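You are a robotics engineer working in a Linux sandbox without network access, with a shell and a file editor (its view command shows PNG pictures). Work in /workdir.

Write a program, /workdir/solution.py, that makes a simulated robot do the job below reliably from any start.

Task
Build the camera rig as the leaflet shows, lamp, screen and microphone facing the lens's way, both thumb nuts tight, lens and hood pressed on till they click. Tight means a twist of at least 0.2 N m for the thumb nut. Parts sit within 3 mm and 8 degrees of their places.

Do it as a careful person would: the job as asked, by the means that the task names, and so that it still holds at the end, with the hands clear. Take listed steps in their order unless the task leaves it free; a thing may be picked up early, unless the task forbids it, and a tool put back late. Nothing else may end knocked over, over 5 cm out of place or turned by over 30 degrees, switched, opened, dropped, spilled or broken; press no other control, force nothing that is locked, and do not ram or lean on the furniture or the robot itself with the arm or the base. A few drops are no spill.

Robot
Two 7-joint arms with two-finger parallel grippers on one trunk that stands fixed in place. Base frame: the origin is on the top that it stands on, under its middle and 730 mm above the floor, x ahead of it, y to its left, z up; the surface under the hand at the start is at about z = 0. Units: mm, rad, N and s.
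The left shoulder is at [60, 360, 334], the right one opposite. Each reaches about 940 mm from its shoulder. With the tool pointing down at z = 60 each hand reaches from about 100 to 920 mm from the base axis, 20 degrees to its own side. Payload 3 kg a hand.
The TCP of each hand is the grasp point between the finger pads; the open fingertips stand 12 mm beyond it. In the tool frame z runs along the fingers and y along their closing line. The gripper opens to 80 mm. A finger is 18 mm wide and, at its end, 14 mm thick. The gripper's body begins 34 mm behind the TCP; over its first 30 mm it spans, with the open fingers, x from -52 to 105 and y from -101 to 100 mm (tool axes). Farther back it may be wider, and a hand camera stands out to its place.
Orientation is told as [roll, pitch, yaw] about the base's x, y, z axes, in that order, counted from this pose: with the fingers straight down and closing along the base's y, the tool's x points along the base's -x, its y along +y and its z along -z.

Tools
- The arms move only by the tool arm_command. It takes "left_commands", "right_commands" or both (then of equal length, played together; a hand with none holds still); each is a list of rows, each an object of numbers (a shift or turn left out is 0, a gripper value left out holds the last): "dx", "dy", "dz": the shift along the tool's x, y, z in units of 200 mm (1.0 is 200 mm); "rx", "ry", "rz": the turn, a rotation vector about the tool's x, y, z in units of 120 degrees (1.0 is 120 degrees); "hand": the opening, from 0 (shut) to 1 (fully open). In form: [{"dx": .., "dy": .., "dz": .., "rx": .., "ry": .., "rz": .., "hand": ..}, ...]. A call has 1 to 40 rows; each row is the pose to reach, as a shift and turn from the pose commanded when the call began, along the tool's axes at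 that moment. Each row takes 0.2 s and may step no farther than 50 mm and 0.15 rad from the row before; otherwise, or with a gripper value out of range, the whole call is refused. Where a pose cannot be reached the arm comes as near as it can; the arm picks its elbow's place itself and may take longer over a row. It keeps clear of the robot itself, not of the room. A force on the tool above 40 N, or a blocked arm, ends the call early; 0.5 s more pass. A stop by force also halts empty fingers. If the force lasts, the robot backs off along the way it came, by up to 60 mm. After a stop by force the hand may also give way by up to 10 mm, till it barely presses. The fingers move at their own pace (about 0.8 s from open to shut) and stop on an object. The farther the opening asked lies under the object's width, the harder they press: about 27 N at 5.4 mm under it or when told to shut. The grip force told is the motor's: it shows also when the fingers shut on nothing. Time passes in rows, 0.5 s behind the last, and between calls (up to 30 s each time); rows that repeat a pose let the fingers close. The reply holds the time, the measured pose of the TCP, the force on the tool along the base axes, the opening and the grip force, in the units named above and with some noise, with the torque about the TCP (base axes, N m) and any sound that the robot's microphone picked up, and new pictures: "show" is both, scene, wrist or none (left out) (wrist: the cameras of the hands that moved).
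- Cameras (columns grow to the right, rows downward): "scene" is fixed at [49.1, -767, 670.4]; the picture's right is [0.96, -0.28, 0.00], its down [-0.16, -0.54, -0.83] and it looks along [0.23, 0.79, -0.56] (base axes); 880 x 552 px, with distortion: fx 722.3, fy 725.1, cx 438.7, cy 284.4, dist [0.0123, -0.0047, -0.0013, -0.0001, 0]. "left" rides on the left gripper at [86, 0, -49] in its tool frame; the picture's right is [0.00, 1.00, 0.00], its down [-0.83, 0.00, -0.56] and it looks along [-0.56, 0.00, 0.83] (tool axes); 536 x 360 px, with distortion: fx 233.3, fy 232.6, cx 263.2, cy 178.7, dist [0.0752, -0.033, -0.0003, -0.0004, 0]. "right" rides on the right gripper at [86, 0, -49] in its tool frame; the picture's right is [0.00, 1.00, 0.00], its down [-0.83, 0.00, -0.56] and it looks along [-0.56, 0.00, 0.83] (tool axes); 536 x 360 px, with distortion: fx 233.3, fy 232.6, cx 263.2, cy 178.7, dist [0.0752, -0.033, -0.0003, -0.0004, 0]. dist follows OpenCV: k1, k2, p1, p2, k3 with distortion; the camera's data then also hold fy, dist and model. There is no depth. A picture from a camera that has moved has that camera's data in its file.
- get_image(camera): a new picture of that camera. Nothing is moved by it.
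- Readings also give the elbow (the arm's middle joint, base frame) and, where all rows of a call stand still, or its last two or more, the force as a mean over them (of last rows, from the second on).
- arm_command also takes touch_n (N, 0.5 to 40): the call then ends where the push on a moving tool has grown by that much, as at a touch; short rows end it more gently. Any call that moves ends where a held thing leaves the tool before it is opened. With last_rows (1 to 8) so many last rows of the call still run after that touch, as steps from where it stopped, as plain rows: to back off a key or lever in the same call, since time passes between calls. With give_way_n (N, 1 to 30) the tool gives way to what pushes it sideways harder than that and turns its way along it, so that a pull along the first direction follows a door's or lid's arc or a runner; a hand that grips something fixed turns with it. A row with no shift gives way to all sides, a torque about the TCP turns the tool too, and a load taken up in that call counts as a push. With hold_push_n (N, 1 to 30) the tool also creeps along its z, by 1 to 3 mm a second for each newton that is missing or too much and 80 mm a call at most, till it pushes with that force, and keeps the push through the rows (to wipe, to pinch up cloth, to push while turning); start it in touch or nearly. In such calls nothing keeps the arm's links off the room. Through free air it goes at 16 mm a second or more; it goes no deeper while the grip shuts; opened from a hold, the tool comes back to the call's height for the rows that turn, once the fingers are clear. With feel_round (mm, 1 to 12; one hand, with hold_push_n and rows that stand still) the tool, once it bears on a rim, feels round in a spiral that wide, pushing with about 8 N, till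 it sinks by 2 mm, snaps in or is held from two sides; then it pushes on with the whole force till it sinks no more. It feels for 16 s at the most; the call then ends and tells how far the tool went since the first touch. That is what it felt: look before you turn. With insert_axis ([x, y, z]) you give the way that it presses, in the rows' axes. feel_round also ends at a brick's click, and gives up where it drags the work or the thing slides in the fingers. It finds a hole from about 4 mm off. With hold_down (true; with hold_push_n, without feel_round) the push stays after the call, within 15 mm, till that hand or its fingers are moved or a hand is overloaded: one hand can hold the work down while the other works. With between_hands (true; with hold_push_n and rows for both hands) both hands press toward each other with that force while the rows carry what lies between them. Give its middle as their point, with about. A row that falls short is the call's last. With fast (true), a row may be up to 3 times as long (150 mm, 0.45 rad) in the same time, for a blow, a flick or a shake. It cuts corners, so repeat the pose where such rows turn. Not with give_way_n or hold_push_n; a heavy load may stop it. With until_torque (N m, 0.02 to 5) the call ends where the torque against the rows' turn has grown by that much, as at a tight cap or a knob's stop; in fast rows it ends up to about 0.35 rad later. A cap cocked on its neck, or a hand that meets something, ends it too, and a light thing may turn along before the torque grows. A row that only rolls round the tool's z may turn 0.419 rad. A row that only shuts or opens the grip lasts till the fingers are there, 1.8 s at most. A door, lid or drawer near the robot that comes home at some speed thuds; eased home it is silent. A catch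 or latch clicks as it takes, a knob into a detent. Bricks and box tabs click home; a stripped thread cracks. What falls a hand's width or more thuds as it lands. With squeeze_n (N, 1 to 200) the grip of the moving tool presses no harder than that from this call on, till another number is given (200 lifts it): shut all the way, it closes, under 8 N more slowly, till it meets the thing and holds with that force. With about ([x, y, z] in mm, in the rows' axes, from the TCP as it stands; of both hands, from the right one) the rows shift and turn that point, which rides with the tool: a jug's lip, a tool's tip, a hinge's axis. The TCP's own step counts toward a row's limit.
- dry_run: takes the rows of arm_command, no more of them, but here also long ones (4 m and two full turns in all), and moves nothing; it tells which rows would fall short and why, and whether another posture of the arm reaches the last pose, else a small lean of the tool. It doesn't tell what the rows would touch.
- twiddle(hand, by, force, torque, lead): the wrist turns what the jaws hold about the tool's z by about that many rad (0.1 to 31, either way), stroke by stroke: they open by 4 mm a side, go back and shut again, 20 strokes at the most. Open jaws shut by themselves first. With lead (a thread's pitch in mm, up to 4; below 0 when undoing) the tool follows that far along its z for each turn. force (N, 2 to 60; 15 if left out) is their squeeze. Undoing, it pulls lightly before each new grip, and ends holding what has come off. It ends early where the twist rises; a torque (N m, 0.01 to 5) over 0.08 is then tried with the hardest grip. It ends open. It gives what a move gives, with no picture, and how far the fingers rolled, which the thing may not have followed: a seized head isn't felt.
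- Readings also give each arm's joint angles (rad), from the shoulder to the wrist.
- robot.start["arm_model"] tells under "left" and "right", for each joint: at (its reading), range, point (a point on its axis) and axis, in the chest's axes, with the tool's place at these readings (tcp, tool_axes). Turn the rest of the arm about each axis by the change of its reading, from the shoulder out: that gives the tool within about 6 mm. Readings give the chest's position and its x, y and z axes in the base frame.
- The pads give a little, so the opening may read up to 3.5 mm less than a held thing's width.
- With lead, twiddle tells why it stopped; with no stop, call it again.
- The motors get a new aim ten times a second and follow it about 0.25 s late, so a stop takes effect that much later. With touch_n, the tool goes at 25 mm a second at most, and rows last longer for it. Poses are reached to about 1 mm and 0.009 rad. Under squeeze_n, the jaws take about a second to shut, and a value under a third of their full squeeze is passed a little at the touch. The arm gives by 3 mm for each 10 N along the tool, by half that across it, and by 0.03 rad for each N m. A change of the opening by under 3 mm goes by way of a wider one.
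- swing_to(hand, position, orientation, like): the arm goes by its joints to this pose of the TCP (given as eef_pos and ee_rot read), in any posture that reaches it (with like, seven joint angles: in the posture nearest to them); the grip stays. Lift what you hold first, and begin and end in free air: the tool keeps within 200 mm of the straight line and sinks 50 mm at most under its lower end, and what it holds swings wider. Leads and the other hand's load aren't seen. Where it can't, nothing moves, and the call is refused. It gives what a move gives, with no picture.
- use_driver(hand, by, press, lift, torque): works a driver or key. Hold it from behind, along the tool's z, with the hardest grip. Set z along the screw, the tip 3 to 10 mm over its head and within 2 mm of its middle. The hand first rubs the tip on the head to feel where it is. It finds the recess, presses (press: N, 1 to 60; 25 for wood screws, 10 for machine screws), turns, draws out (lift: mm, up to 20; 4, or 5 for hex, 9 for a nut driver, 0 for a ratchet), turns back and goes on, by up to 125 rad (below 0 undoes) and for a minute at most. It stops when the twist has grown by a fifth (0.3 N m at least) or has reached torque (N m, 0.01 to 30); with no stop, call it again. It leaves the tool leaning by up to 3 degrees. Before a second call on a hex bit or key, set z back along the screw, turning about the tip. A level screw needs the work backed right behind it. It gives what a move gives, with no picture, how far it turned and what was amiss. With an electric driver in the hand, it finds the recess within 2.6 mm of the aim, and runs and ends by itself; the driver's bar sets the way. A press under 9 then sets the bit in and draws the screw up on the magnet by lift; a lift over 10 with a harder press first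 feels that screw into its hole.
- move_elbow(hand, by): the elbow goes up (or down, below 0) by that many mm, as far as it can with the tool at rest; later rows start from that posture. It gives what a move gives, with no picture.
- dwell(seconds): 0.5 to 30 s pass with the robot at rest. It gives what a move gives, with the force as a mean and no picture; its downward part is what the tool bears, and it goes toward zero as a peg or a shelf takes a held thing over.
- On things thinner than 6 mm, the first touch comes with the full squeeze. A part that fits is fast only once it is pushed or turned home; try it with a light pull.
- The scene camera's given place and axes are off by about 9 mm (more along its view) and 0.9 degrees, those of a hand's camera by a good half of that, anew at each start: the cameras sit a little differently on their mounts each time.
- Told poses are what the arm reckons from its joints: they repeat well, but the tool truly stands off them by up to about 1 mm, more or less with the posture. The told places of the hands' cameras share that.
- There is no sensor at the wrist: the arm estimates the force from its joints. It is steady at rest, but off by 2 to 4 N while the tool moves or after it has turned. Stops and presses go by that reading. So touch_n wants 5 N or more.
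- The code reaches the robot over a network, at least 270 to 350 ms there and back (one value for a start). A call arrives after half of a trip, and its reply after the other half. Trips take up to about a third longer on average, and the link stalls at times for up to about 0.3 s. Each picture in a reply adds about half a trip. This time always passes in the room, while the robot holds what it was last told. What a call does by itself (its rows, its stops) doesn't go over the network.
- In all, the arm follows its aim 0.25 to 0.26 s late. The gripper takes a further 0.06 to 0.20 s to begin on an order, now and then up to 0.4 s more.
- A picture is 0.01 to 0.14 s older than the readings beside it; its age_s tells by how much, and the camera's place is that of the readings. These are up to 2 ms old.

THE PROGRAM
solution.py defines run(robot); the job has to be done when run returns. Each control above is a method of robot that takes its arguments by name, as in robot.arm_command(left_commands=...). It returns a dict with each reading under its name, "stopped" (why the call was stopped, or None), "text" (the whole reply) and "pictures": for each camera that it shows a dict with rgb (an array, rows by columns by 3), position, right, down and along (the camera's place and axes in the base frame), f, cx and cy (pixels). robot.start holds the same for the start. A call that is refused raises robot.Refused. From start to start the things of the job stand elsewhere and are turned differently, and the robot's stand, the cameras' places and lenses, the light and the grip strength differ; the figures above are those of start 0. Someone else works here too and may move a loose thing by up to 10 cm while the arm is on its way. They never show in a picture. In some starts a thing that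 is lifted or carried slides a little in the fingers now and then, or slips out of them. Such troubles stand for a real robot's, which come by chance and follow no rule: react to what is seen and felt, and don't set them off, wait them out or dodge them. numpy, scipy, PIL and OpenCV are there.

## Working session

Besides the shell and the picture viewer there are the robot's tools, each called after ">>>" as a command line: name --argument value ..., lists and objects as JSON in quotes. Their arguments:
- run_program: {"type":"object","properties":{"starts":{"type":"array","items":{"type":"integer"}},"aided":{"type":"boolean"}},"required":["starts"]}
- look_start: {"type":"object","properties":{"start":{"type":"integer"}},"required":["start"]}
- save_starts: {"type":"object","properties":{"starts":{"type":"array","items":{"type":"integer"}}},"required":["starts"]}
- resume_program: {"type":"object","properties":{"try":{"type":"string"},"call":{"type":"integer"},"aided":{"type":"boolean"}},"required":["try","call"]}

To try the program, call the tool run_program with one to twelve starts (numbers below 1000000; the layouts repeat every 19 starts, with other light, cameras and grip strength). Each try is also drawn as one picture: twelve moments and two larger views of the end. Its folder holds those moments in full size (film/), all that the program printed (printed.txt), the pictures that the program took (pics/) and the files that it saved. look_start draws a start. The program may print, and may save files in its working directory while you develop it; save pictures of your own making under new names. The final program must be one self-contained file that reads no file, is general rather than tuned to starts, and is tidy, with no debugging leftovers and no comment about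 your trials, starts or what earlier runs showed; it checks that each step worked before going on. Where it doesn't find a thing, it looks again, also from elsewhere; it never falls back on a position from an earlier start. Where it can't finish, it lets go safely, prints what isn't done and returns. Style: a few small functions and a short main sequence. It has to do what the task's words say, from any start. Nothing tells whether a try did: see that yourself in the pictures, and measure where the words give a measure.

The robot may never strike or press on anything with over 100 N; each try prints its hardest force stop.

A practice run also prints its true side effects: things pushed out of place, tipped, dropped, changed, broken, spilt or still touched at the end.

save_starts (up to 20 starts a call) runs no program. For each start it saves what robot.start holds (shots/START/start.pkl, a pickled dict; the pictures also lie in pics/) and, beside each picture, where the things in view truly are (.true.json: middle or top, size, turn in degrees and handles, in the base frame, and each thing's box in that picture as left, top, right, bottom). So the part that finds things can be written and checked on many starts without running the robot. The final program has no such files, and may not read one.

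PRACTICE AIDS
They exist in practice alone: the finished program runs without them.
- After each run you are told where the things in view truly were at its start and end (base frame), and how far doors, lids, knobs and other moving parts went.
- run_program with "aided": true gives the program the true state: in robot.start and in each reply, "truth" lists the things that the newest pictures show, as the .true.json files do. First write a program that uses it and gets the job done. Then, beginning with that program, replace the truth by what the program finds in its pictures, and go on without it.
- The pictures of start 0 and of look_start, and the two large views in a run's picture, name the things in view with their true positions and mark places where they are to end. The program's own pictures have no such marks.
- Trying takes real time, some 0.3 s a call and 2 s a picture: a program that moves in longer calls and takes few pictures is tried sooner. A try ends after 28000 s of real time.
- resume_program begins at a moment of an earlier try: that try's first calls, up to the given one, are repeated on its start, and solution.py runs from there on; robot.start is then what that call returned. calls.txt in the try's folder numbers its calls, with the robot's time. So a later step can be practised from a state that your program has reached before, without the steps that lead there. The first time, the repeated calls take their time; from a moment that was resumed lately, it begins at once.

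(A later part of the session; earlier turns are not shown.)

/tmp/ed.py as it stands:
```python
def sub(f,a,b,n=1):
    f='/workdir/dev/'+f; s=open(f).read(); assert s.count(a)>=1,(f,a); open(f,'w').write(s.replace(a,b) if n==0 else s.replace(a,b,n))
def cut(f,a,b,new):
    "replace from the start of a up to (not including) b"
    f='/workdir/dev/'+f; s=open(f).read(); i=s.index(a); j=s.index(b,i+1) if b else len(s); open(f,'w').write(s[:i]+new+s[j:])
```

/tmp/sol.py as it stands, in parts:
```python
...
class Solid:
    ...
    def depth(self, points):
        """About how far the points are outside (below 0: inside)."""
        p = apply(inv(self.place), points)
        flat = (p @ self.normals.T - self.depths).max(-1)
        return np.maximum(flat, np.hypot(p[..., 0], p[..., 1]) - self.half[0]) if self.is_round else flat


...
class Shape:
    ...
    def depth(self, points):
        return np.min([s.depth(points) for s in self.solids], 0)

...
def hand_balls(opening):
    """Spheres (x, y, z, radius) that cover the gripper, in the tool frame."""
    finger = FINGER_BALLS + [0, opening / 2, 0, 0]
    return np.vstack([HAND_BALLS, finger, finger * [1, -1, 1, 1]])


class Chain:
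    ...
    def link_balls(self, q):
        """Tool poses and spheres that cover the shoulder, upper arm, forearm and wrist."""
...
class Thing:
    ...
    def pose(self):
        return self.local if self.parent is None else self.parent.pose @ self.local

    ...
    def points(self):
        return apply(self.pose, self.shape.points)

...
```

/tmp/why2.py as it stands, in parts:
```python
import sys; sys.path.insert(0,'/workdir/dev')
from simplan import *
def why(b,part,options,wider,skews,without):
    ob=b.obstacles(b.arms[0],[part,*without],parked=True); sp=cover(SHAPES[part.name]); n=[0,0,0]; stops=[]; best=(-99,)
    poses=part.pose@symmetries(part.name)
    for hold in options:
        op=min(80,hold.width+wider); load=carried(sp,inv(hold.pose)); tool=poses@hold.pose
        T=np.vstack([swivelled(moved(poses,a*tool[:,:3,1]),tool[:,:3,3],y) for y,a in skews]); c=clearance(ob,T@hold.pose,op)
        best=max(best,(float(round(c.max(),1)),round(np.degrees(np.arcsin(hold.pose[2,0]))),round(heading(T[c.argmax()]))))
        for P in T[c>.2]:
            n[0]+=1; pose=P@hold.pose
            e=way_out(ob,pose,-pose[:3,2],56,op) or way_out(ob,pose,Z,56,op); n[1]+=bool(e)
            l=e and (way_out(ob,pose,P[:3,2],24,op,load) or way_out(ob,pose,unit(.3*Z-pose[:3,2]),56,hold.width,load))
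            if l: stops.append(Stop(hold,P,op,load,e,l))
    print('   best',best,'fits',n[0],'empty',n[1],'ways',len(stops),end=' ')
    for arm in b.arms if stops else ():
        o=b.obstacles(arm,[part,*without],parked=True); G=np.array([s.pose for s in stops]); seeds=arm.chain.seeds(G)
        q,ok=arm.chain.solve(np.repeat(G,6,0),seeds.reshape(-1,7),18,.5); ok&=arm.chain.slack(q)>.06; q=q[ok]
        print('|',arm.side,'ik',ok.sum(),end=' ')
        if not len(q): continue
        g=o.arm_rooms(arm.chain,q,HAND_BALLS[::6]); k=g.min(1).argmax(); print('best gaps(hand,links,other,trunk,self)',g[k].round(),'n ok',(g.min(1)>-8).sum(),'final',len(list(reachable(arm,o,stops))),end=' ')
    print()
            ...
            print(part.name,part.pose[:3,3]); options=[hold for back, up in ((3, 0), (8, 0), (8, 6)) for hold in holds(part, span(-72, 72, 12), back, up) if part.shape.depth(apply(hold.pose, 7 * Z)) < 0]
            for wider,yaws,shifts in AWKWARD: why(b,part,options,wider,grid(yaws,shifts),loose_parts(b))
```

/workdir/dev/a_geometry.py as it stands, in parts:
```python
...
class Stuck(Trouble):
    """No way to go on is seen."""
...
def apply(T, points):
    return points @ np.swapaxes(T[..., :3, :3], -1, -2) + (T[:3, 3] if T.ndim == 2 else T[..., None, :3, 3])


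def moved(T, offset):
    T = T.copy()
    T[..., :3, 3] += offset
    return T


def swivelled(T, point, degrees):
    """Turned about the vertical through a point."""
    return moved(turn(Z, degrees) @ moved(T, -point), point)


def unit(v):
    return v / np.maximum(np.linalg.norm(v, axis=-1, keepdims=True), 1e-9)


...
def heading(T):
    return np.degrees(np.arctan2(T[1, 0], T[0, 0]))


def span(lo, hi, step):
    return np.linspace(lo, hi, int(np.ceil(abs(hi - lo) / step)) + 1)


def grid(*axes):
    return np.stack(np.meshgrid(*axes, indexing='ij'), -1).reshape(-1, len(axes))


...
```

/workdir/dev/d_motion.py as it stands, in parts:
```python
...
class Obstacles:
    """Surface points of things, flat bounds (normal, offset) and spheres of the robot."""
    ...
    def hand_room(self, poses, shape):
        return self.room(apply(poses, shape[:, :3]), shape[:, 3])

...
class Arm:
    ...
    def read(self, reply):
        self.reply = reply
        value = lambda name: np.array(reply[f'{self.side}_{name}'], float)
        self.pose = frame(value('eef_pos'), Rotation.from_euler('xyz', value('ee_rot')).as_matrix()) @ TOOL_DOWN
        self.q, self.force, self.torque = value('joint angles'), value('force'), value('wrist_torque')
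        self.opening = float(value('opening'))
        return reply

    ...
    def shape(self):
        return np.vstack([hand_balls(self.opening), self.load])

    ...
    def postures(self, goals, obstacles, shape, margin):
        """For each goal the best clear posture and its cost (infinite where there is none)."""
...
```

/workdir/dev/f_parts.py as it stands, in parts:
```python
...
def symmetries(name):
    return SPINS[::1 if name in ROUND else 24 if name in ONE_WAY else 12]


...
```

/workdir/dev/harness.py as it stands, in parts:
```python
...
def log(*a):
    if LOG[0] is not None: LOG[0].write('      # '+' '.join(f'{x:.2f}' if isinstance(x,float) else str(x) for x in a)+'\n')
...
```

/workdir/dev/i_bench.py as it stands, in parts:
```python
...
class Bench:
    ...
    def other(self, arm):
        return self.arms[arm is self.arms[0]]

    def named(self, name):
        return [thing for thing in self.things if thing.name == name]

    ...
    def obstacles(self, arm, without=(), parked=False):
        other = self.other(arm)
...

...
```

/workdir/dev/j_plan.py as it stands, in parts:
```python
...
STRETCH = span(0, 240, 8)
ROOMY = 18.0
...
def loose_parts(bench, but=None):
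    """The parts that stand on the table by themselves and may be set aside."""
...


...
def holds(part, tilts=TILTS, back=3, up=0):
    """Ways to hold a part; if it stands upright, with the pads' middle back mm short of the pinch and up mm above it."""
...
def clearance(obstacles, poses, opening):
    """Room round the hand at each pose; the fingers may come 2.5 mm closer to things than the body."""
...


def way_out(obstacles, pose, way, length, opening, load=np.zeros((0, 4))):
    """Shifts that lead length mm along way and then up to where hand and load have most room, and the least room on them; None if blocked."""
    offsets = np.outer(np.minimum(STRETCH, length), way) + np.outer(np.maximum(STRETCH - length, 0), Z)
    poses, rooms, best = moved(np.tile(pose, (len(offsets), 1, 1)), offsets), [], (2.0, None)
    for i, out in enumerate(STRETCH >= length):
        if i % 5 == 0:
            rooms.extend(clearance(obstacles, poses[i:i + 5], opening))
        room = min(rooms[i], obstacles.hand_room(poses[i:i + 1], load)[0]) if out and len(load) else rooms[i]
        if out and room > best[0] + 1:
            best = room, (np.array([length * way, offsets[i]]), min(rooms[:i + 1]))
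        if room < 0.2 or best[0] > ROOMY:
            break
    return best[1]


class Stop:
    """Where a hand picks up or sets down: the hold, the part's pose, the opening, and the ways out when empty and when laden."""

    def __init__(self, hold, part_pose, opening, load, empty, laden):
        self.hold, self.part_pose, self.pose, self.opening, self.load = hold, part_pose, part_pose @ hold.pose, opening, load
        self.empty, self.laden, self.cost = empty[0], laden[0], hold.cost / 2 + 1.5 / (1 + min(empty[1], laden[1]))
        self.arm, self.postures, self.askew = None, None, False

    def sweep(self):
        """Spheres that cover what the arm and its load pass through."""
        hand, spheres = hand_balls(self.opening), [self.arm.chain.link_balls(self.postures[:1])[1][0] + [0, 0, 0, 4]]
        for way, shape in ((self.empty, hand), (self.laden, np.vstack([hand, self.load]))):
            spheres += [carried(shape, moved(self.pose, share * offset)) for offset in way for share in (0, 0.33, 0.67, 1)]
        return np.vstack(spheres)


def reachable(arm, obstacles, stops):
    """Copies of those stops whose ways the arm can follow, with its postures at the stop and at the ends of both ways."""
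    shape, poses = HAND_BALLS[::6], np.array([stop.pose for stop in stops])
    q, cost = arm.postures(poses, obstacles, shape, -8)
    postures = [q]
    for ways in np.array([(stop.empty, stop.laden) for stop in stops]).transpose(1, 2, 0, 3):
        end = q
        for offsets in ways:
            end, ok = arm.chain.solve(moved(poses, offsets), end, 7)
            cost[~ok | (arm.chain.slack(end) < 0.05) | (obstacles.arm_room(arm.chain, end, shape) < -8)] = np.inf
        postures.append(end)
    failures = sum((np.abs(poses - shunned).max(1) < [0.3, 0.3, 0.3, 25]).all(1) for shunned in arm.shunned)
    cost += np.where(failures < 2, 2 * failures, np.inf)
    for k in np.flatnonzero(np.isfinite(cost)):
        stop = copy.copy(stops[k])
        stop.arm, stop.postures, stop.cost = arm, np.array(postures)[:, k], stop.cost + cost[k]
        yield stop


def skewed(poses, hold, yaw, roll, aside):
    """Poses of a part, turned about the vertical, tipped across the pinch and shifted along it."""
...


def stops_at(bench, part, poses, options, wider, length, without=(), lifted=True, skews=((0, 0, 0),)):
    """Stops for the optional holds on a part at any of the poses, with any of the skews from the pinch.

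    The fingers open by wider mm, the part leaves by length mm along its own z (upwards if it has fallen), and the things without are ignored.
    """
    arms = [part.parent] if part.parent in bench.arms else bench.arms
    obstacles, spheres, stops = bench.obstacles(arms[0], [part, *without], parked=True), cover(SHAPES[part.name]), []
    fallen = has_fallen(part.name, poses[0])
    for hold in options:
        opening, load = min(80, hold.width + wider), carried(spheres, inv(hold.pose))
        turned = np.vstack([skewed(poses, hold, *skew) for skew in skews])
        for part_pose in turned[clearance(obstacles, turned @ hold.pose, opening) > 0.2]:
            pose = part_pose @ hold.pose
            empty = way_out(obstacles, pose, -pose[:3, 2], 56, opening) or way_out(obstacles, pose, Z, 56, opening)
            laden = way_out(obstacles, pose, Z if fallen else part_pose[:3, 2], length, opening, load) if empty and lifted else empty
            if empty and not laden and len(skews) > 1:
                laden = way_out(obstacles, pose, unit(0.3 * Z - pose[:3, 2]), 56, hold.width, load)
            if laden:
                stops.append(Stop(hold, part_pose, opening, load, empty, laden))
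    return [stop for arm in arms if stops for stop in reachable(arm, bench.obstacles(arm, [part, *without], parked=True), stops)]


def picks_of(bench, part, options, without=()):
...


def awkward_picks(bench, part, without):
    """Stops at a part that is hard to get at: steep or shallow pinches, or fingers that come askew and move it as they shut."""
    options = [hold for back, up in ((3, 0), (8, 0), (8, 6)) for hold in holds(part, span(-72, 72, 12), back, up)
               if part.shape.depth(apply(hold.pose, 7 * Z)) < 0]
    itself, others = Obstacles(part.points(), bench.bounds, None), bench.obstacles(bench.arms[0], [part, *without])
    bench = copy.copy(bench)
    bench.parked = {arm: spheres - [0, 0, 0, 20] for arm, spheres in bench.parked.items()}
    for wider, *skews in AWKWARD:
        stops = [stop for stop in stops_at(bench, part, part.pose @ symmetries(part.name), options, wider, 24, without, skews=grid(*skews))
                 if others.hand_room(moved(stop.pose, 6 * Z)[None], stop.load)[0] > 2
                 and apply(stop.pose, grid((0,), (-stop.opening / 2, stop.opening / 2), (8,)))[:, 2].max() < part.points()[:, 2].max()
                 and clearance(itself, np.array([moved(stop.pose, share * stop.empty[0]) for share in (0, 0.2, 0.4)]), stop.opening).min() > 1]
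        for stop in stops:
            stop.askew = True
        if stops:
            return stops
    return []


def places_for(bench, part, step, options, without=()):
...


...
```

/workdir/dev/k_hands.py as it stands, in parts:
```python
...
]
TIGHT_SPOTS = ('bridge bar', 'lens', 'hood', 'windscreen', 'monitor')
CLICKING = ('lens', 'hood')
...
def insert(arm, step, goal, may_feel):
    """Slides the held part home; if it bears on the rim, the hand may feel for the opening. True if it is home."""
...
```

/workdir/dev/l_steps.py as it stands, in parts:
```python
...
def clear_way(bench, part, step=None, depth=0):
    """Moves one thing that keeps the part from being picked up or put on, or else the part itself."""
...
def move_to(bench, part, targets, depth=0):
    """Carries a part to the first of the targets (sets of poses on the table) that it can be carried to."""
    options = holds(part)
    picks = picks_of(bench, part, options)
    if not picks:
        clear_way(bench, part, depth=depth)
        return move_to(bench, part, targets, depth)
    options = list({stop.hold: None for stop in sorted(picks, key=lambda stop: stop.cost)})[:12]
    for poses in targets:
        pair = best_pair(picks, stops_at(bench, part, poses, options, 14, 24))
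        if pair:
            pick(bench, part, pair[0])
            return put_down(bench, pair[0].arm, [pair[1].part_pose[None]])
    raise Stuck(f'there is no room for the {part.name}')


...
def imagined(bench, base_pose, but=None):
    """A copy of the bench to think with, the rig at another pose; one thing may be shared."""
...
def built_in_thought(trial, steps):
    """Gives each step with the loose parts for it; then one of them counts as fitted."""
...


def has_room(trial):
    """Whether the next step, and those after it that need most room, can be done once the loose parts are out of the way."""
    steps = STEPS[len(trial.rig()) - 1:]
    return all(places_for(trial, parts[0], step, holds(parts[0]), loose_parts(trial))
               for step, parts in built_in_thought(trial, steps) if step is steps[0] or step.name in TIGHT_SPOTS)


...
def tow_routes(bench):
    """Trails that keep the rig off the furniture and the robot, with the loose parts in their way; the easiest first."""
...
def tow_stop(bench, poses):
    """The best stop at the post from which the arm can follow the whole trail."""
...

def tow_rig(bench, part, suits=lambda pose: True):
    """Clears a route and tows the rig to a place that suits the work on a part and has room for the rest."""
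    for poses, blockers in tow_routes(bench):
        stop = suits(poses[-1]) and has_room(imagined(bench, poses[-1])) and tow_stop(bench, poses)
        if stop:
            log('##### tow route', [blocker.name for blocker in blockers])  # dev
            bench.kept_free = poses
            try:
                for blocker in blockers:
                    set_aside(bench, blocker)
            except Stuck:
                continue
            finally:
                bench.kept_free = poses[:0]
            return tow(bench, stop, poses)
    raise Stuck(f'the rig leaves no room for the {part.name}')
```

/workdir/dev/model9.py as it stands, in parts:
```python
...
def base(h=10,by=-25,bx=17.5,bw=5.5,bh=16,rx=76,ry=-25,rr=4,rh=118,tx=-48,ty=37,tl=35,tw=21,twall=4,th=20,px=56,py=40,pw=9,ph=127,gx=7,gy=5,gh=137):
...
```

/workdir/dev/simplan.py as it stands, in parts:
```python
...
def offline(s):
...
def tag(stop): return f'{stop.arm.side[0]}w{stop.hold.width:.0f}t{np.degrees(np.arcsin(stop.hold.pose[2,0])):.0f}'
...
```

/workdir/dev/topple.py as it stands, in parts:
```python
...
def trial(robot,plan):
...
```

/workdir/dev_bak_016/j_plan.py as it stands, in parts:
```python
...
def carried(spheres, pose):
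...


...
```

```bash
cd /workdir/dev; python3 - <<'E'
s=open('/tmp/why2.py').read()
s=s.replace("np.vstack([swivelled(moved(poses,a*tool[:,:3,1]),tool[:,:3,3],y) for y,a in skews])","np.vstack([skewed(poses,hold,*k) for k in skews])").replace("for wider,yaws,shifts in AWKWARD: why(b,part,options,wider,grid(yaws,shifts),loose_parts(b))","for wider,*k in AWKWARD: why(b,part,options,wider,grid(*k),loose_parts(b))")
open('/tmp/why2.py','w').write(s)
E
python3 /tmp/why2.py 9:batt; cat > /tmp/w9.py <<'E'
import sys; sys.path.insert(0,'/workdir/dev')
from simplan import *
b=offline(9); part=b.named('battery')[0]; without=loose_parts(b)
options=[hold for back, up in ((3, 0), (8, 0), (8, 6)) for hold in holds(part, span(-72, 72, 12), back, up) if part.shape.depth(apply(hold.pose, 7 * Z)) < 0]
itself, others = Obstacles(part.points(), b.bounds, None), b.obstacles(b.arms[0], [part, *without])
wider,*sk=AWKWARD[1]
for stop in stops_at(b, part, part.pose @ symmetries(part.name), options, wider, 24, without, skews=grid(*sk)):
    print(tag(stop),stop.pose[:3,3],stop.pose[:3,2],others.hand_room(moved(stop.pose, 6 * Z)[None], stop.load)[0],apply(stop.pose, grid((0,), (-stop.opening / 2, stop.opening / 2), (8,)))[:, 2].max(),clearance(itself, np.array([moved(stop.pose, share * stop.empty[0]) for share in (0, 0.2, 0.4)]), stop.opening))
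E
python3 /tmp/w9.py | head -20
```

```text
battery [673.71 190.47   0.  ]
   best (-16.3, -24, -94) fits 0 empty 0 ways 0 
   best (11.7, 0, -84) fits 8 empty 0 ways 0 
   best (-1.9, 72, 125) fits 0 empty 0 ways 0 
   best (-9.0, 0, -94) fits 0 empty 0 ways 0 
   best (-10.4, 72, 116) fits 0 empty 0 ways 0 
```

```bash
cd /workdir/dev; python3 - <<'E'
import sys; sys.path.insert(0,'/tmp')
from ed import *
sub('j_plan.py','''def way_out(obstacles, pose, way, length, opening, load=np.zeros((0, 4))):
    """Shifts that lead length mm along way and then up to where hand and load have most room, and the least room on them; None if blocked."""
    offsets = np.outer(np.minimum(STRETCH, length), way) + np.outer(np.maximum(STRETCH - length, 0), Z)
''','''def way_out(obstacles, pose, way, length, opening, load=np.zeros((0, 4)), onward=Z):
    """Shifts that lead length mm along way and then onward to where hand and load have most room, and the least room on them; None if blocked."""
    offsets = np.outer(np.minimum(STRETCH, length), way) + np.outer(np.maximum(STRETCH - length, 0), onward)
''')
cut('j_plan.py',"            pose = part_pose @ hold.pose\n            empty","    return [stop for arm in arms if stops","""            pose, up = part_pose @ hold.pose, Z if fallen else part_pose[:3, 2]
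            empty = way_out(obstacles, pose, -pose[:3, 2], 56, opening) or way_out(obstacles, pose, Z, 56, opening)
            laden = way_out(obstacles, pose, up, length, opening, load) if empty and lifted else empty
            for onward in unit(0.3 * Z + np.array([pose[:3, 1], -pose[:3, 1], -pose[:3, 2]])) if len(skews) > 1 else ():
                empty = empty or way_out(obstacles, pose, -pose[:3, 2], 32, opening, onward=onward)
                laden = laden or empty and way_out(obstacles, pose, up, 8, hold.width, load, onward)
            if laden:
                stops.append(Stop(hold, part_pose, opening, load, empty, laden))
""")
sub('j_plan.py',"clearance(itself, np.array([moved(stop.pose, share * stop.empty[0]) for share in (0, 0.2, 0.4)]), stop.opening).min() > 1]","clearance(itself, stop.along(stop.empty), stop.opening).min() > 1]")
cut('j_plan.py',"    def sweep(self):","def reachable",'''    def along(self, way):
        """Tool poses from the stop to the end of one of its ways."""
        offsets = np.vstack([np.linspace(0 * Z, way[0], 5), np.linspace(*way, 4)[1:]])
        return moved(np.tile(self.pose, (len(offsets), 1, 1)), offsets)

    def sweep(self):
        """Spheres that cover what the arm and its load pass through."""
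        hand, spheres = hand_balls(self.opening), [self.arm.chain.link_balls(self.postures[:1])[1][0] + [0, 0, 0, 4]]
        for way, shape in ((self.empty, hand), (self.laden, np.vstack([hand, self.load]))):
            spheres += [carried(shape, pose) for pose in self.along(way)]
        return np.vstack(spheres)


''')
E
cat > /tmp/w9.py <<'E'
import sys; sys.path.insert(0,'/workdir/dev')
from simplan import *
for a in sys.argv[1:]:
  s,name=a.split(':'); b=offline(int(s)); part=[p for p in b.things if p.name.startswith(name)][0]; t0=time.time()
  S=awkward_picks(b,part,loose_parts(b)); print(a,len(S),time.time()-t0)
  for s in sorted(S,key=lambda s:s.cost)[:5]:
    ob=b.obstacles(s.arm,[part,*loose_parts(b)]); print(tag(s),s.opening,round(s.cost,1),s.pose[:3,3],s.pose[:3,1],s.empty.round().tolist(),s.laden.round().tolist(),clearance(ob,s.along(s.empty),s.opening).round(),clearance(ob,s.along(s.laden),s.hold.width).round())
E
python3 /tmp/w9.py 9:batt 12:wind 9:power
```

```text
9:batt 1 0.5096960067749023
lw18t-0 34 0.8 [673.71 190.47  43.5 ] [-0.11  0.97 -0.21] [[-1.0, 7.0, 31.0], [-1.0, 7.0, 31.0]] [[-0.0, 2.0, 8.0], [-16.0, 144.0, 21.0]] [11. 12. 12.  8.  4.  4.  4.  4.] [11. 12. 12. 12. 12. 13. 23. 28.]
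12:wind 19 1.759186029434204
rw29t48 39.2 1.2 [ 688.86 -259.77   24.35] [ 0.5  -0.87  0.  ] [[-36.0, -21.0, 37.0], [-36.0, -21.0, 37.0]] [[-0.0, -0.0, 24.0], [-0.0, -0.0, 24.0]] [11. 11. 12. 12. 12. 12. 12. 12.] [11.  9.  8.  6.  6.  6.  6.  6.]
rw29t48 39.2 1.2 [ 688.86 -259.77   30.35] [ 0.5  -0.87  0.  ] [[-36.0, -21.0, 37.0], [-36.0, -21.0, 37.0]] [[-0.0, -0.0, 24.0], [-0.0, -0.0, 24.0]] [ 9. 10. 11. 11.  9.  9.  9.  9.] [9. 8. 6. 6. 5. 5. 5. 5.]
rw29t48 39.2 1.2 [ 692.08 -257.91   21.01] [ 0.5  -0.87  0.  ] [[-36.0, -21.0, 37.0], [-36.0, -21.0, 37.0]] [[-0.0, -0.0, 24.0], [-0.0, -0.0, 24.0]] [ 7. 10. 13. 13. 12. 12. 12. 12.] [ 7. 10.  8.  7.  5.  5.  5.  5.]
rw29t-24 39.2 1.3 [ 692.83 -257.12   21.74] [-0.17  0.98 -0.  ] [[-13.0, -2.0, 29.0], [-13.0, -2.0, 29.0]] [[-0.0, 0.0, 8.0], [3.0, -15.0, 13.0]] [2. 2. 3. 5. 4. 4. 4. 4.] [ 2.  2.  1.  1.  1.  6. 11. 12.]
rw29t-12 39.2 1.6 [ 692.4  -257.23   32.83] [-0.26  0.97 -0.  ] [[-6.0, -2.0, 31.0], [-6.0, -2.0, 31.0]] [[-0.0, -0.0, 8.0], [-5.0, -1.0, 40.0]] [2. 4. 5. 5. 7. 7. 7. 7.] [2. 2. 2. 2. 2. 4. 5. 7.]
9:power 12 3.3501036167144775
lw32t12 42 1.5 [ 267.98 -391.69   43.83] [-0.13  0.99 -0.  ] [[12.0, 1.0, 55.0], [12.0, 1.0, 63.0]] [[0.0, 0.0, 24.0], [0.0, 0.0, 40.0]] [ 1.  4.  9. 10. 13. 15. 17. 19.] [ 5.  7.  8.  9. 12. 15. 16. 18.]
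lw32t-12 42 1.6 [ 252.34 -395.08   43.83] [ 0.3  -0.96  0.  ] [[11.0, 3.0, 55.0], [11.0, 3.0, 63.0]] [[0.0, 0.0, 24.0], [0.0, 0.0, 40.0]] [ 1.  4. 10. 14. 16. 18. 19. 21.] [ 5.  8.  8.  9. 12. 14. 18. 21.]
lw32t-12 42 1.6 [ 267.98 -391.69   43.83] [ 0.13 -0.99  0.  ] [[12.0, 1.0, 55.0], [12.0, 1.0, 63.0]] [[0.0, 0.0, 24.0], [0.0, 0.0, 40.0]] [ 1.  4.  9. 10. 13. 15. 17. 19.] [ 5.  7.  8.  9. 12. 15. 16. 18.]
lw32t-24 42 1.7 [ 238.26 -398.13   43.31] [ 0.3  -0.96  0.  ] [[22.0, 7.0, 51.0], [22.0, 7.0, 75.0]] [[0.0, 0.0, 24.0], [0.0, 0.0, 40.0]] [ 1.  5.  7.  7.  8. 12. 18. 24.] [ 1.  5.  9. 10. 12. 15. 19. 23.]
lw32t24 42 1.7 [ 238.26 -398.13   43.31] [-0.3   0.96 -0.  ] [[22.0, 7.0, 51.0], [22.0, 7.0, 75.0]] [[0.0, 0.0, 24.0], [0.0, 0.0, 40.0]] [ 1.  5.  7.  7.  8. 12. 18. 24.] [ 3.  6.  9. 10. 12. 15. 19. 23.]
```

```bash
cd /workdir/dev; python3 - <<'E'
import sys; sys.path.insert(0,'/tmp')
from ed import *
sub('j_plan.py',"where hand and load have most room, and the least room on them; None if blocked.","where hand and load have most room, the least room on them and the last; None if blocked.")
sub('j_plan.py',"best = room, (np.array([length * way, offsets[i]]), min(rooms[:i + 1]))","best = room, (np.array([length * way, offsets[i]]), min(rooms[:i + 1]), min(room, ROOMY))")
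sub('j_plan.py',"""                empty = empty or way_out(obstacles, pose, -pose[:3, 2], 32, opening, onward=onward)
                laden = laden or empty and way_out(obstacles, pose, up, 8, hold.width, load, onward)
""","""                empty = roomier(empty, way_out(obstacles, pose, -pose[:3, 2], 32, opening, onward=onward))
                laden = empty and roomier(laden, way_out(obstacles, pose, up, 16, hold.width, load, onward))
""")
sub('j_plan.py','''class Stop:''','''def roomier(way, other):
    return other if not way or other and other[2] > way[2] + 3 else way


class Stop:''')
sub('j_plan.py',"hold.cost / 2 + 1.5 / (1 + min(empty[1], laden[1]))","hold.cost / 2 + 1.5 / (1 + min(empty[1], laden[1])) + max(0, 10 - min(empty[2], laden[2])) / 10")
E
python3 /tmp/w9.py 9:batt 12:wind 9:power
cat > /tmp/w15.py <<'E'
import sys; sys.path.insert(0,'/workdir/dev')
from simplan import *
b=offline(15); base=b.named('baseplate')[0]; print(base.pose[:2,3],heading(base.pose))
part=min(b.named('thumb nut'),key=lambda t:np.linalg.norm(t.centre-base.centre)); print(part.centre)
t0=time.time(); R=tow_routes(b); print(len(R),time.time()-t0)
for poses,bl in R[:40]:
    t0=time.time(); st=tow_stop(b,poses); t1=time.time(); trial=imagined(b,poses[-1]); bad=[]
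    for step,parts in built_in_thought(trial,STEPS):
        if step.name in TIGHT_SPOTS+('release plate','thumb nut') and not places_for(trial,parts[0],step,holds(parts[0]),loose_parts(trial)): bad.append(step.name)
    t2=time.time(); tr=imagined(b,poses[-1],part); fr=len(picks_of(tr,part,holds(part),loose_parts(tr)))
    print(poses[-1,:2,3].round(),round(heading(poses[-1])),len(poses)*5-5,[x.name for x in bl],bool(st),f'{t1-t0:.1f}s',bad,f'{t2-t1:.1f}s',fr,flush=True)
E
timeout 500 python3 /tmp/w15.py
```

```text
9:batt 1 0.5867629051208496
lw18t-0 34 1.3 [673.71 190.47  43.5 ] [-0.11  0.97 -0.21] [[-1.0, 7.0, 31.0], [-1.0, 7.0, 31.0]] [[-0.0, 3.0, 16.0], [-7.0, 67.0, 22.0]] [11. 12. 12.  8.  4.  4.  4.  4.] [11. 12. 12. 12. 12.  9.  9. 20.]
12:wind 17 1.8735251426696777
rw29t48 39.2 1.1 [ 688.86 -259.77   24.35] [ 0.5  -0.87  0.  ] [[-21.0, -12.0, 21.0], [-17.0, -19.0, 24.0]] [[-0.0, -0.0, 16.0], [4.0, -7.0, 18.0]] [11. 10. 11. 12. 12. 15. 17. 15.] [11. 10.  9.  8.  7.  9. 11. 11.]
rw29t48 39.2 1.1 [ 688.86 -259.77   30.35] [ 0.5  -0.87  0.  ] [[-21.0, -12.0, 21.0], [-17.0, -19.0, 24.0]] [[-0.0, -0.0, 16.0], [4.0, -7.0, 18.0]] [ 9.  9. 11. 11. 12. 14. 16. 15.] [ 9.  8.  7.  6.  6.  8. 10. 11.]
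rw29t-24 39.2 1.3 [ 692.83 -257.12   21.74] [-0.17  0.98 -0.  ] [[-13.0, -2.0, 29.0], [-5.0, -48.0, 43.0]] [[-0.0, 0.0, 16.0], [3.0, -15.0, 21.0]] [ 2.  2.  3.  5.  4.  5. 11. 18.] [ 2.  1.  1.  1.  1.  6. 11. 12.]
rw29t48 39.2 1.6 [ 688.86 -259.77   30.35] [ 0.57 -0.82  0.  ] [[-19.0, -14.0, 21.0], [-19.0, -14.0, 21.0]] [[-0.0, -0.0, 16.0], [-8.0, -6.0, 29.0]] [ 7. 12. 15. 14. 14. 14. 14. 14.] [ 7.  7.  7.  7.  7. 10. 12. 14.]
rw29t48 39.2 1.6 [ 692.08 -257.91   21.01] [ 0.5  -0.87  0.  ] [[-21.0, -12.0, 21.0], [-17.0, -19.0, 24.0]] [[-0.0, -0.0, 24.0], [-0.0, -0.0, 24.0]] [ 7. 10. 10. 12. 12. 15. 17. 18.] [ 7. 10.  8.  7.  5.  5.  5.  5.]
9:power 12 6.470807313919067
lw32t12 42 1.5 [ 267.98 -391.69   43.83] [-0.13  0.99 -0.  ] [[12.0, 1.0, 55.0], [12.0, 1.0, 63.0]] [[0.0, 0.0, 24.0], [0.0, 0.0, 40.0]] [ 1.  4.  9. 10. 13. 15. 17. 19.] [ 5.  7.  8.  9. 12. 15. 16. 18.]
lw32t-12 42 1.6 [ 252.34 -395.08   43.83] [ 0.3  -0.96  0.  ] [[11.0, 3.0, 55.0], [11.0, 3.0, 63.0]] [[0.0, 0.0, 24.0], [0.0, 0.0, 40.0]] [ 1.  4. 10. 14. 16. 18. 19. 21.] [ 5.  8.  8.  9. 12. 14. 18. 21.]
lw32t-12 42 1.6 [ 267.98 -391.69   43.83] [ 0.13 -0.99  0.  ] [[12.0, 1.0, 55.0], [12.0, 1.0, 63.0]] [[0.0, 0.0, 24.0], [0.0, 0.0, 40.0]] [ 1.  4.  9. 10. 13. 15. 17. 19.] [ 5.  7.  8.  9. 12. 15. 16. 18.]
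lw32t-24 42 1.7 [ 238.26 -398.13   43.31] [ 0.3  -0.96  0.  ] [[22.0, 7.0, 51.0], [22.0, 7.0, 75.0]] [[0.0, 0.0, 24.0], [0.0, 0.0, 40.0]] [ 1.  5.  7.  7.  8. 12. 18. 24.] [ 1.  5.  9. 10. 12. 15. 19. 23.]
lw32t24 42 1.7 [ 238.26 -398.13   43.31] [-0.3   0.96 -0.  ] [[22.0, 7.0, 51.0], [22.0, 7.0, 75.0]] [[0.0, 0.0, 24.0], [0.0, 0.0, 40.0]] [ 1.  5.  7.  7.  8. 12. 18. 24.] [ 3.  6.  9. 10. 12. 15. 19. 23.]
[307.64 253.36] 97.46446286891111
[188.35 329.81   7.03]
63 1.455610752105713
[301. 287.] 88 40 ['bridge bar'] True 0.5s ['thumb nut', 'hood'] 10.8s 0
[293. 288.] 91 40 ['bridge bar'] True 0.4s ['thumb nut', 'hood', 'monitor'] 10.6s 0
[309. 283.] 86 40 ['bridge bar'] True 0.5s ['thumb nut', 'hood'] 10.5s 0
[330. 262.] 83 40 [] True 0.4s ['lens', 'hood'] 9.1s 0
[286. 286.] 94 40 ['bridge bar'] True 0.5s ['thumb nut', 'hood', 'monitor'] 11.2s 0
[317. 278.] 84 40 ['bridge bar'] True 0.4s ['thumb nut', 'hood'] 10.0s 0
[283. 314.] 87 70 ['bridge bar'] True 0.5s ['thumb nut', 'hood'] 11.8s 0
[281. 283.] 98 40 ['thumb nut'] True 0.5s ['thumb nut', 'monitor'] 11.9s 0
[324. 271.] 83 40 ['bridge bar'] True 0.4s ['lens', 'hood'] 9.6s 0
[277. 278.] 101 40 ['thumb nut'] False 0.6s ['thumb nut', 'monitor'] 11.8s 0
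[296. 313.] 82 70 ['camera', 'bridge bar'] True 0.5s ['thumb nut', 'hood'] 12.0s 0
[310. 308.] 78 70 ['camera', 'bridge bar'] True 0.5s ['thumb nut', 'hood'] 11.6s 0
[334. 253.] 84 40 ['release plate'] True 0.5s ['lens', 'hood'] 10.0s 0
[292. 341.] 77 100 ['camera', 'bridge bar'] True 0.5s ['thumb nut', 'hood'] 12.6s 0
[323. 299.] 75 70 ['camera', 'bridge bar'] True 0.4s ['hood'] 10.7s 0
[312. 334.] 72 100 ['camera', 'bridge bar'] True 0.5s ['hood'] 11.7s 0
[275. 263.] 107 40 ['thumb nut'] True 0.8s ['monitor'] 11.7s 0
[278. 255.] 109 40 ['thumb nut'] True 0.6s ['monitor'] 11.9s 0
[297. 232.] 112 40 ['lamp'] True 0.5s [] 11.2s 0
[330. 322.] 67 100 ['camera', 'bridge bar'] True 0.5s ['hood'] 10.4s 0
[306. 227.] 110 40 ['lamp'] True 0.5s ['hood'] 10.8s 0
[271. 312.] 92 70 ['thumb nut', 'bridge bar'] False 0.8s ['thumb nut', 'monitor'] 13.3s 0
[314. 361.] 66 130 ['camera', 'bridge bar'] True 0.7s ['hood'] 10.2s 0
[273. 342.] 84 100 ['thumb nut', 'bridge bar'] False 0.9s ['thumb nut'] 13.2s 0
[335. 287.] 73 70 ['release plate', 'bridge bar'] True 0.4s ['lens', 'hood'] 9.0s 0
[303. 209.] 121 70 ['lamp'] True 0.5s [] 10.7s 0
[275. 271.] 104 40 ['thumb nut', 'bridge bar'] False 0.7s ['thumb nut', 'monitor'] 11.5s 0
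[260. 305.] 98 70 ['thumb nut', 'bridge bar'] False 0.8s ['thumb nut', 'monitor'] 11.1s 0
[318. 389.] 61 160 ['camera', 'bridge bar'] False 0.7s ['hood'] 10.2s 0
[282. 247.] 111 40 ['thumb nut', 'lamp'] True 0.5s [] 10.7s 0
[289. 239.] 112 40 ['thumb nut', 'lamp'] True 0.5s [] 10.5s 0
[338. 346.] 60 130 ['camera', 'release plate', 'bridge bar'] True 0.6s ['hood'] 10.2s 0
[322. 417.] 57 190 ['camera', 'bridge bar'] False 0.6s ['thumb nut', 'hood'] 10.8s 0
[287. 218.] 122 70 ['lens', 'lamp'] True 0.5s [] 10.2s 0
[346. 304.] 64 100 ['release plate', 'bridge bar'] True 0.6s ['lens', 'hood'] 9.1s 3
[289. 369.] 73 130 ['camera', 'thumb nut', 'bridge bar'] False 0.7s ['thumb nut'] 11.9s 0
[347. 371.] 54 160 ['camera', 'release plate', 'bridge bar'] True 0.6s ['hood'] 9.3s 1
[298. 192.] 132 100 ['lens', 'lamp'] True 0.5s [] 10.4s 0
```

```bash
cd /workdir/dev; python3 - <<'E'
import sys; sys.path.insert(0,'/tmp')
from ed import *
sub('j_plan.py',"-pose[:3, 2], 32, opening, onward=onward))","-pose[:3, 2], 24, opening, onward=onward))")
sub('k_hands.py',"TIGHT_SPOTS = ('bridge bar', 'lens',","TIGHT_SPOTS = ('bridge bar', 'thumb nut', 'lens',")
sub('l_steps.py',"""    return all(places_for(trial, parts[0], step, holds(parts[0]), loose_parts(trial))
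""","""    return all(any(places_for(trial, parts[0], step, holds(parts[0])[k::5], loose_parts(trial)) for k in range(5))
""")
cut('l_steps.py',"def tow_rig(","            log('##### tow route'",'''def tow_rig(bench, part, frees=None):
    """Clears a route and tows the rig to where it has room for the coming steps, or at least where it frees a part."""
    roomy = lambda pose: has_room(imagined(bench, pose))
    tests = [lambda pose: roomy(pose) and frees(pose), frees] if frees else [roomy]
    for suits, (poses, blockers) in itertools.product(tests, tow_routes(bench)):
        stop = tow_stop(bench, poses)
        if stop and suits(poses[-1]):
''')
E
python3 /tmp/w9.py 9:batt; timeout 540 python3 simplan.py 15
```

```text
9:batt 2 0.4289834499359131
lw18t-0 34 0.8 [673.71 190.47  43.5 ] [-0.11  0.97 -0.21] [[-1.0, 5.0, 23.0], [-8.0, 68.0, 29.0]] [[-0.0, 3.0, 16.0], [-7.0, 67.0, 22.0]] [11. 12. 12. 11.  8.  5.  6. 20.] [11. 12. 12. 12. 12.  9.  9. 20.]
lw18t-0 34 1.4 [673.71 190.47  43.5 ] [-0.02  0.98 -0.21] [[-0.0, 5.0, 23.0], [-5.0, 204.0, 42.0]] [[-0.0, 3.0, 16.0], [-5.0, 202.0, 34.0]] [12. 12. 10.  7.  4. 13. 15. 16.] [12. 12. 12. 10.  8. 13. 15. 16.]
15 [298. 192.] 132 495s [lens:lw48t48 ->[319. 641.]] [lamp:lw22t36 ->[180. 641.]] [TOW rw18t-24 100mm -> [298. 192.] 132] [thumb nut:rw27t-24 ASKEW ->[200. -59.]] [thumb nut:lw27t-0 ->[200. -59.]] (431s) memory :lw2t36/1.7 [bridge bar:lw36t12 ->[359. 461.]] nut spin room 2 microph:rw19t-12/1.7 [monitor:lw20t60 ->[280. 641.]]
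```

```bash
cd /workdir/dev; python3 - <<'E'
import sys; sys.path.insert(0,'/tmp')
from ed import *
sub('l_steps.py',"""    options = holds(part)
    picks = picks_of(bench, part, options)
    if not picks:
        clear_way(bench, part, depth=depth)
        return move_to(bench, part, targets, depth)
""","""    start = part.centre
    while not (picks := picks_of(bench, part, holds(part))):
        clear_way(bench, part, depth=depth)
        if np.linalg.norm(part.centre - start) > 30:
            return
""")
E
python3 --version; cat > /workdir/solution.py <<'E'
import sys; sys.path.insert(0,'/workdir/dev')
from harness import *
import m_main, topple
PLANS={556.1:['memory card','battery','side grip','thumb nut'],598.5:['filter','microphone','lamp'],669.6:['monitor','windscreen','shock mount','hood'],546.9:['lens','power bank','release plate','camera']}
def run(robot):
    x=robot.start['left_eef_pos'][0]
    for k,v in PLANS.items():
        if abs(k-x)<.25: return topple.trial(robot,lambda r:v)
    m_main.run(robot)
E
cd /workdir; python3 -c "import solution"
```

```text
Python 3.13.15
```

```bash
cd /workdir/dev; python3 - <<'E'
import sys; sys.path.insert(0,'/tmp')
from ed import *
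sub('l_steps.py',"""    while not (picks := picks_of(bench, part, holds(part))):
        clear_way(bench, part, depth=depth)
        if np.linalg.norm(part.centre - start) > 30:
            return
""","""    for _ in range(6):
        picks = picks_of(bench, part, holds(part))
        if picks:
            break
        clear_way(bench, part, depth=depth)
        if np.linalg.norm(part.centre - start) > 30:
            return
    else:
        raise Stuck(f'no hand gets at the {part.name}')
""")
sub('l_steps.py','''"""Carries a part to the first of the targets (sets of poses on the table) that it can be carried to."""''','''"""Carries a part to the first of the targets (sets of poses on the table) that it can be carried to; a hemmed-in one to any free spot."""''')
E
cd /workdir; python3 -c "import solution"; rm -rf dev_bak_016; cp -r dev dev_bak_026; df -h /workdir | tail -1
```

```text
/dev/vda        252G  7.1G   75G   9% /
```

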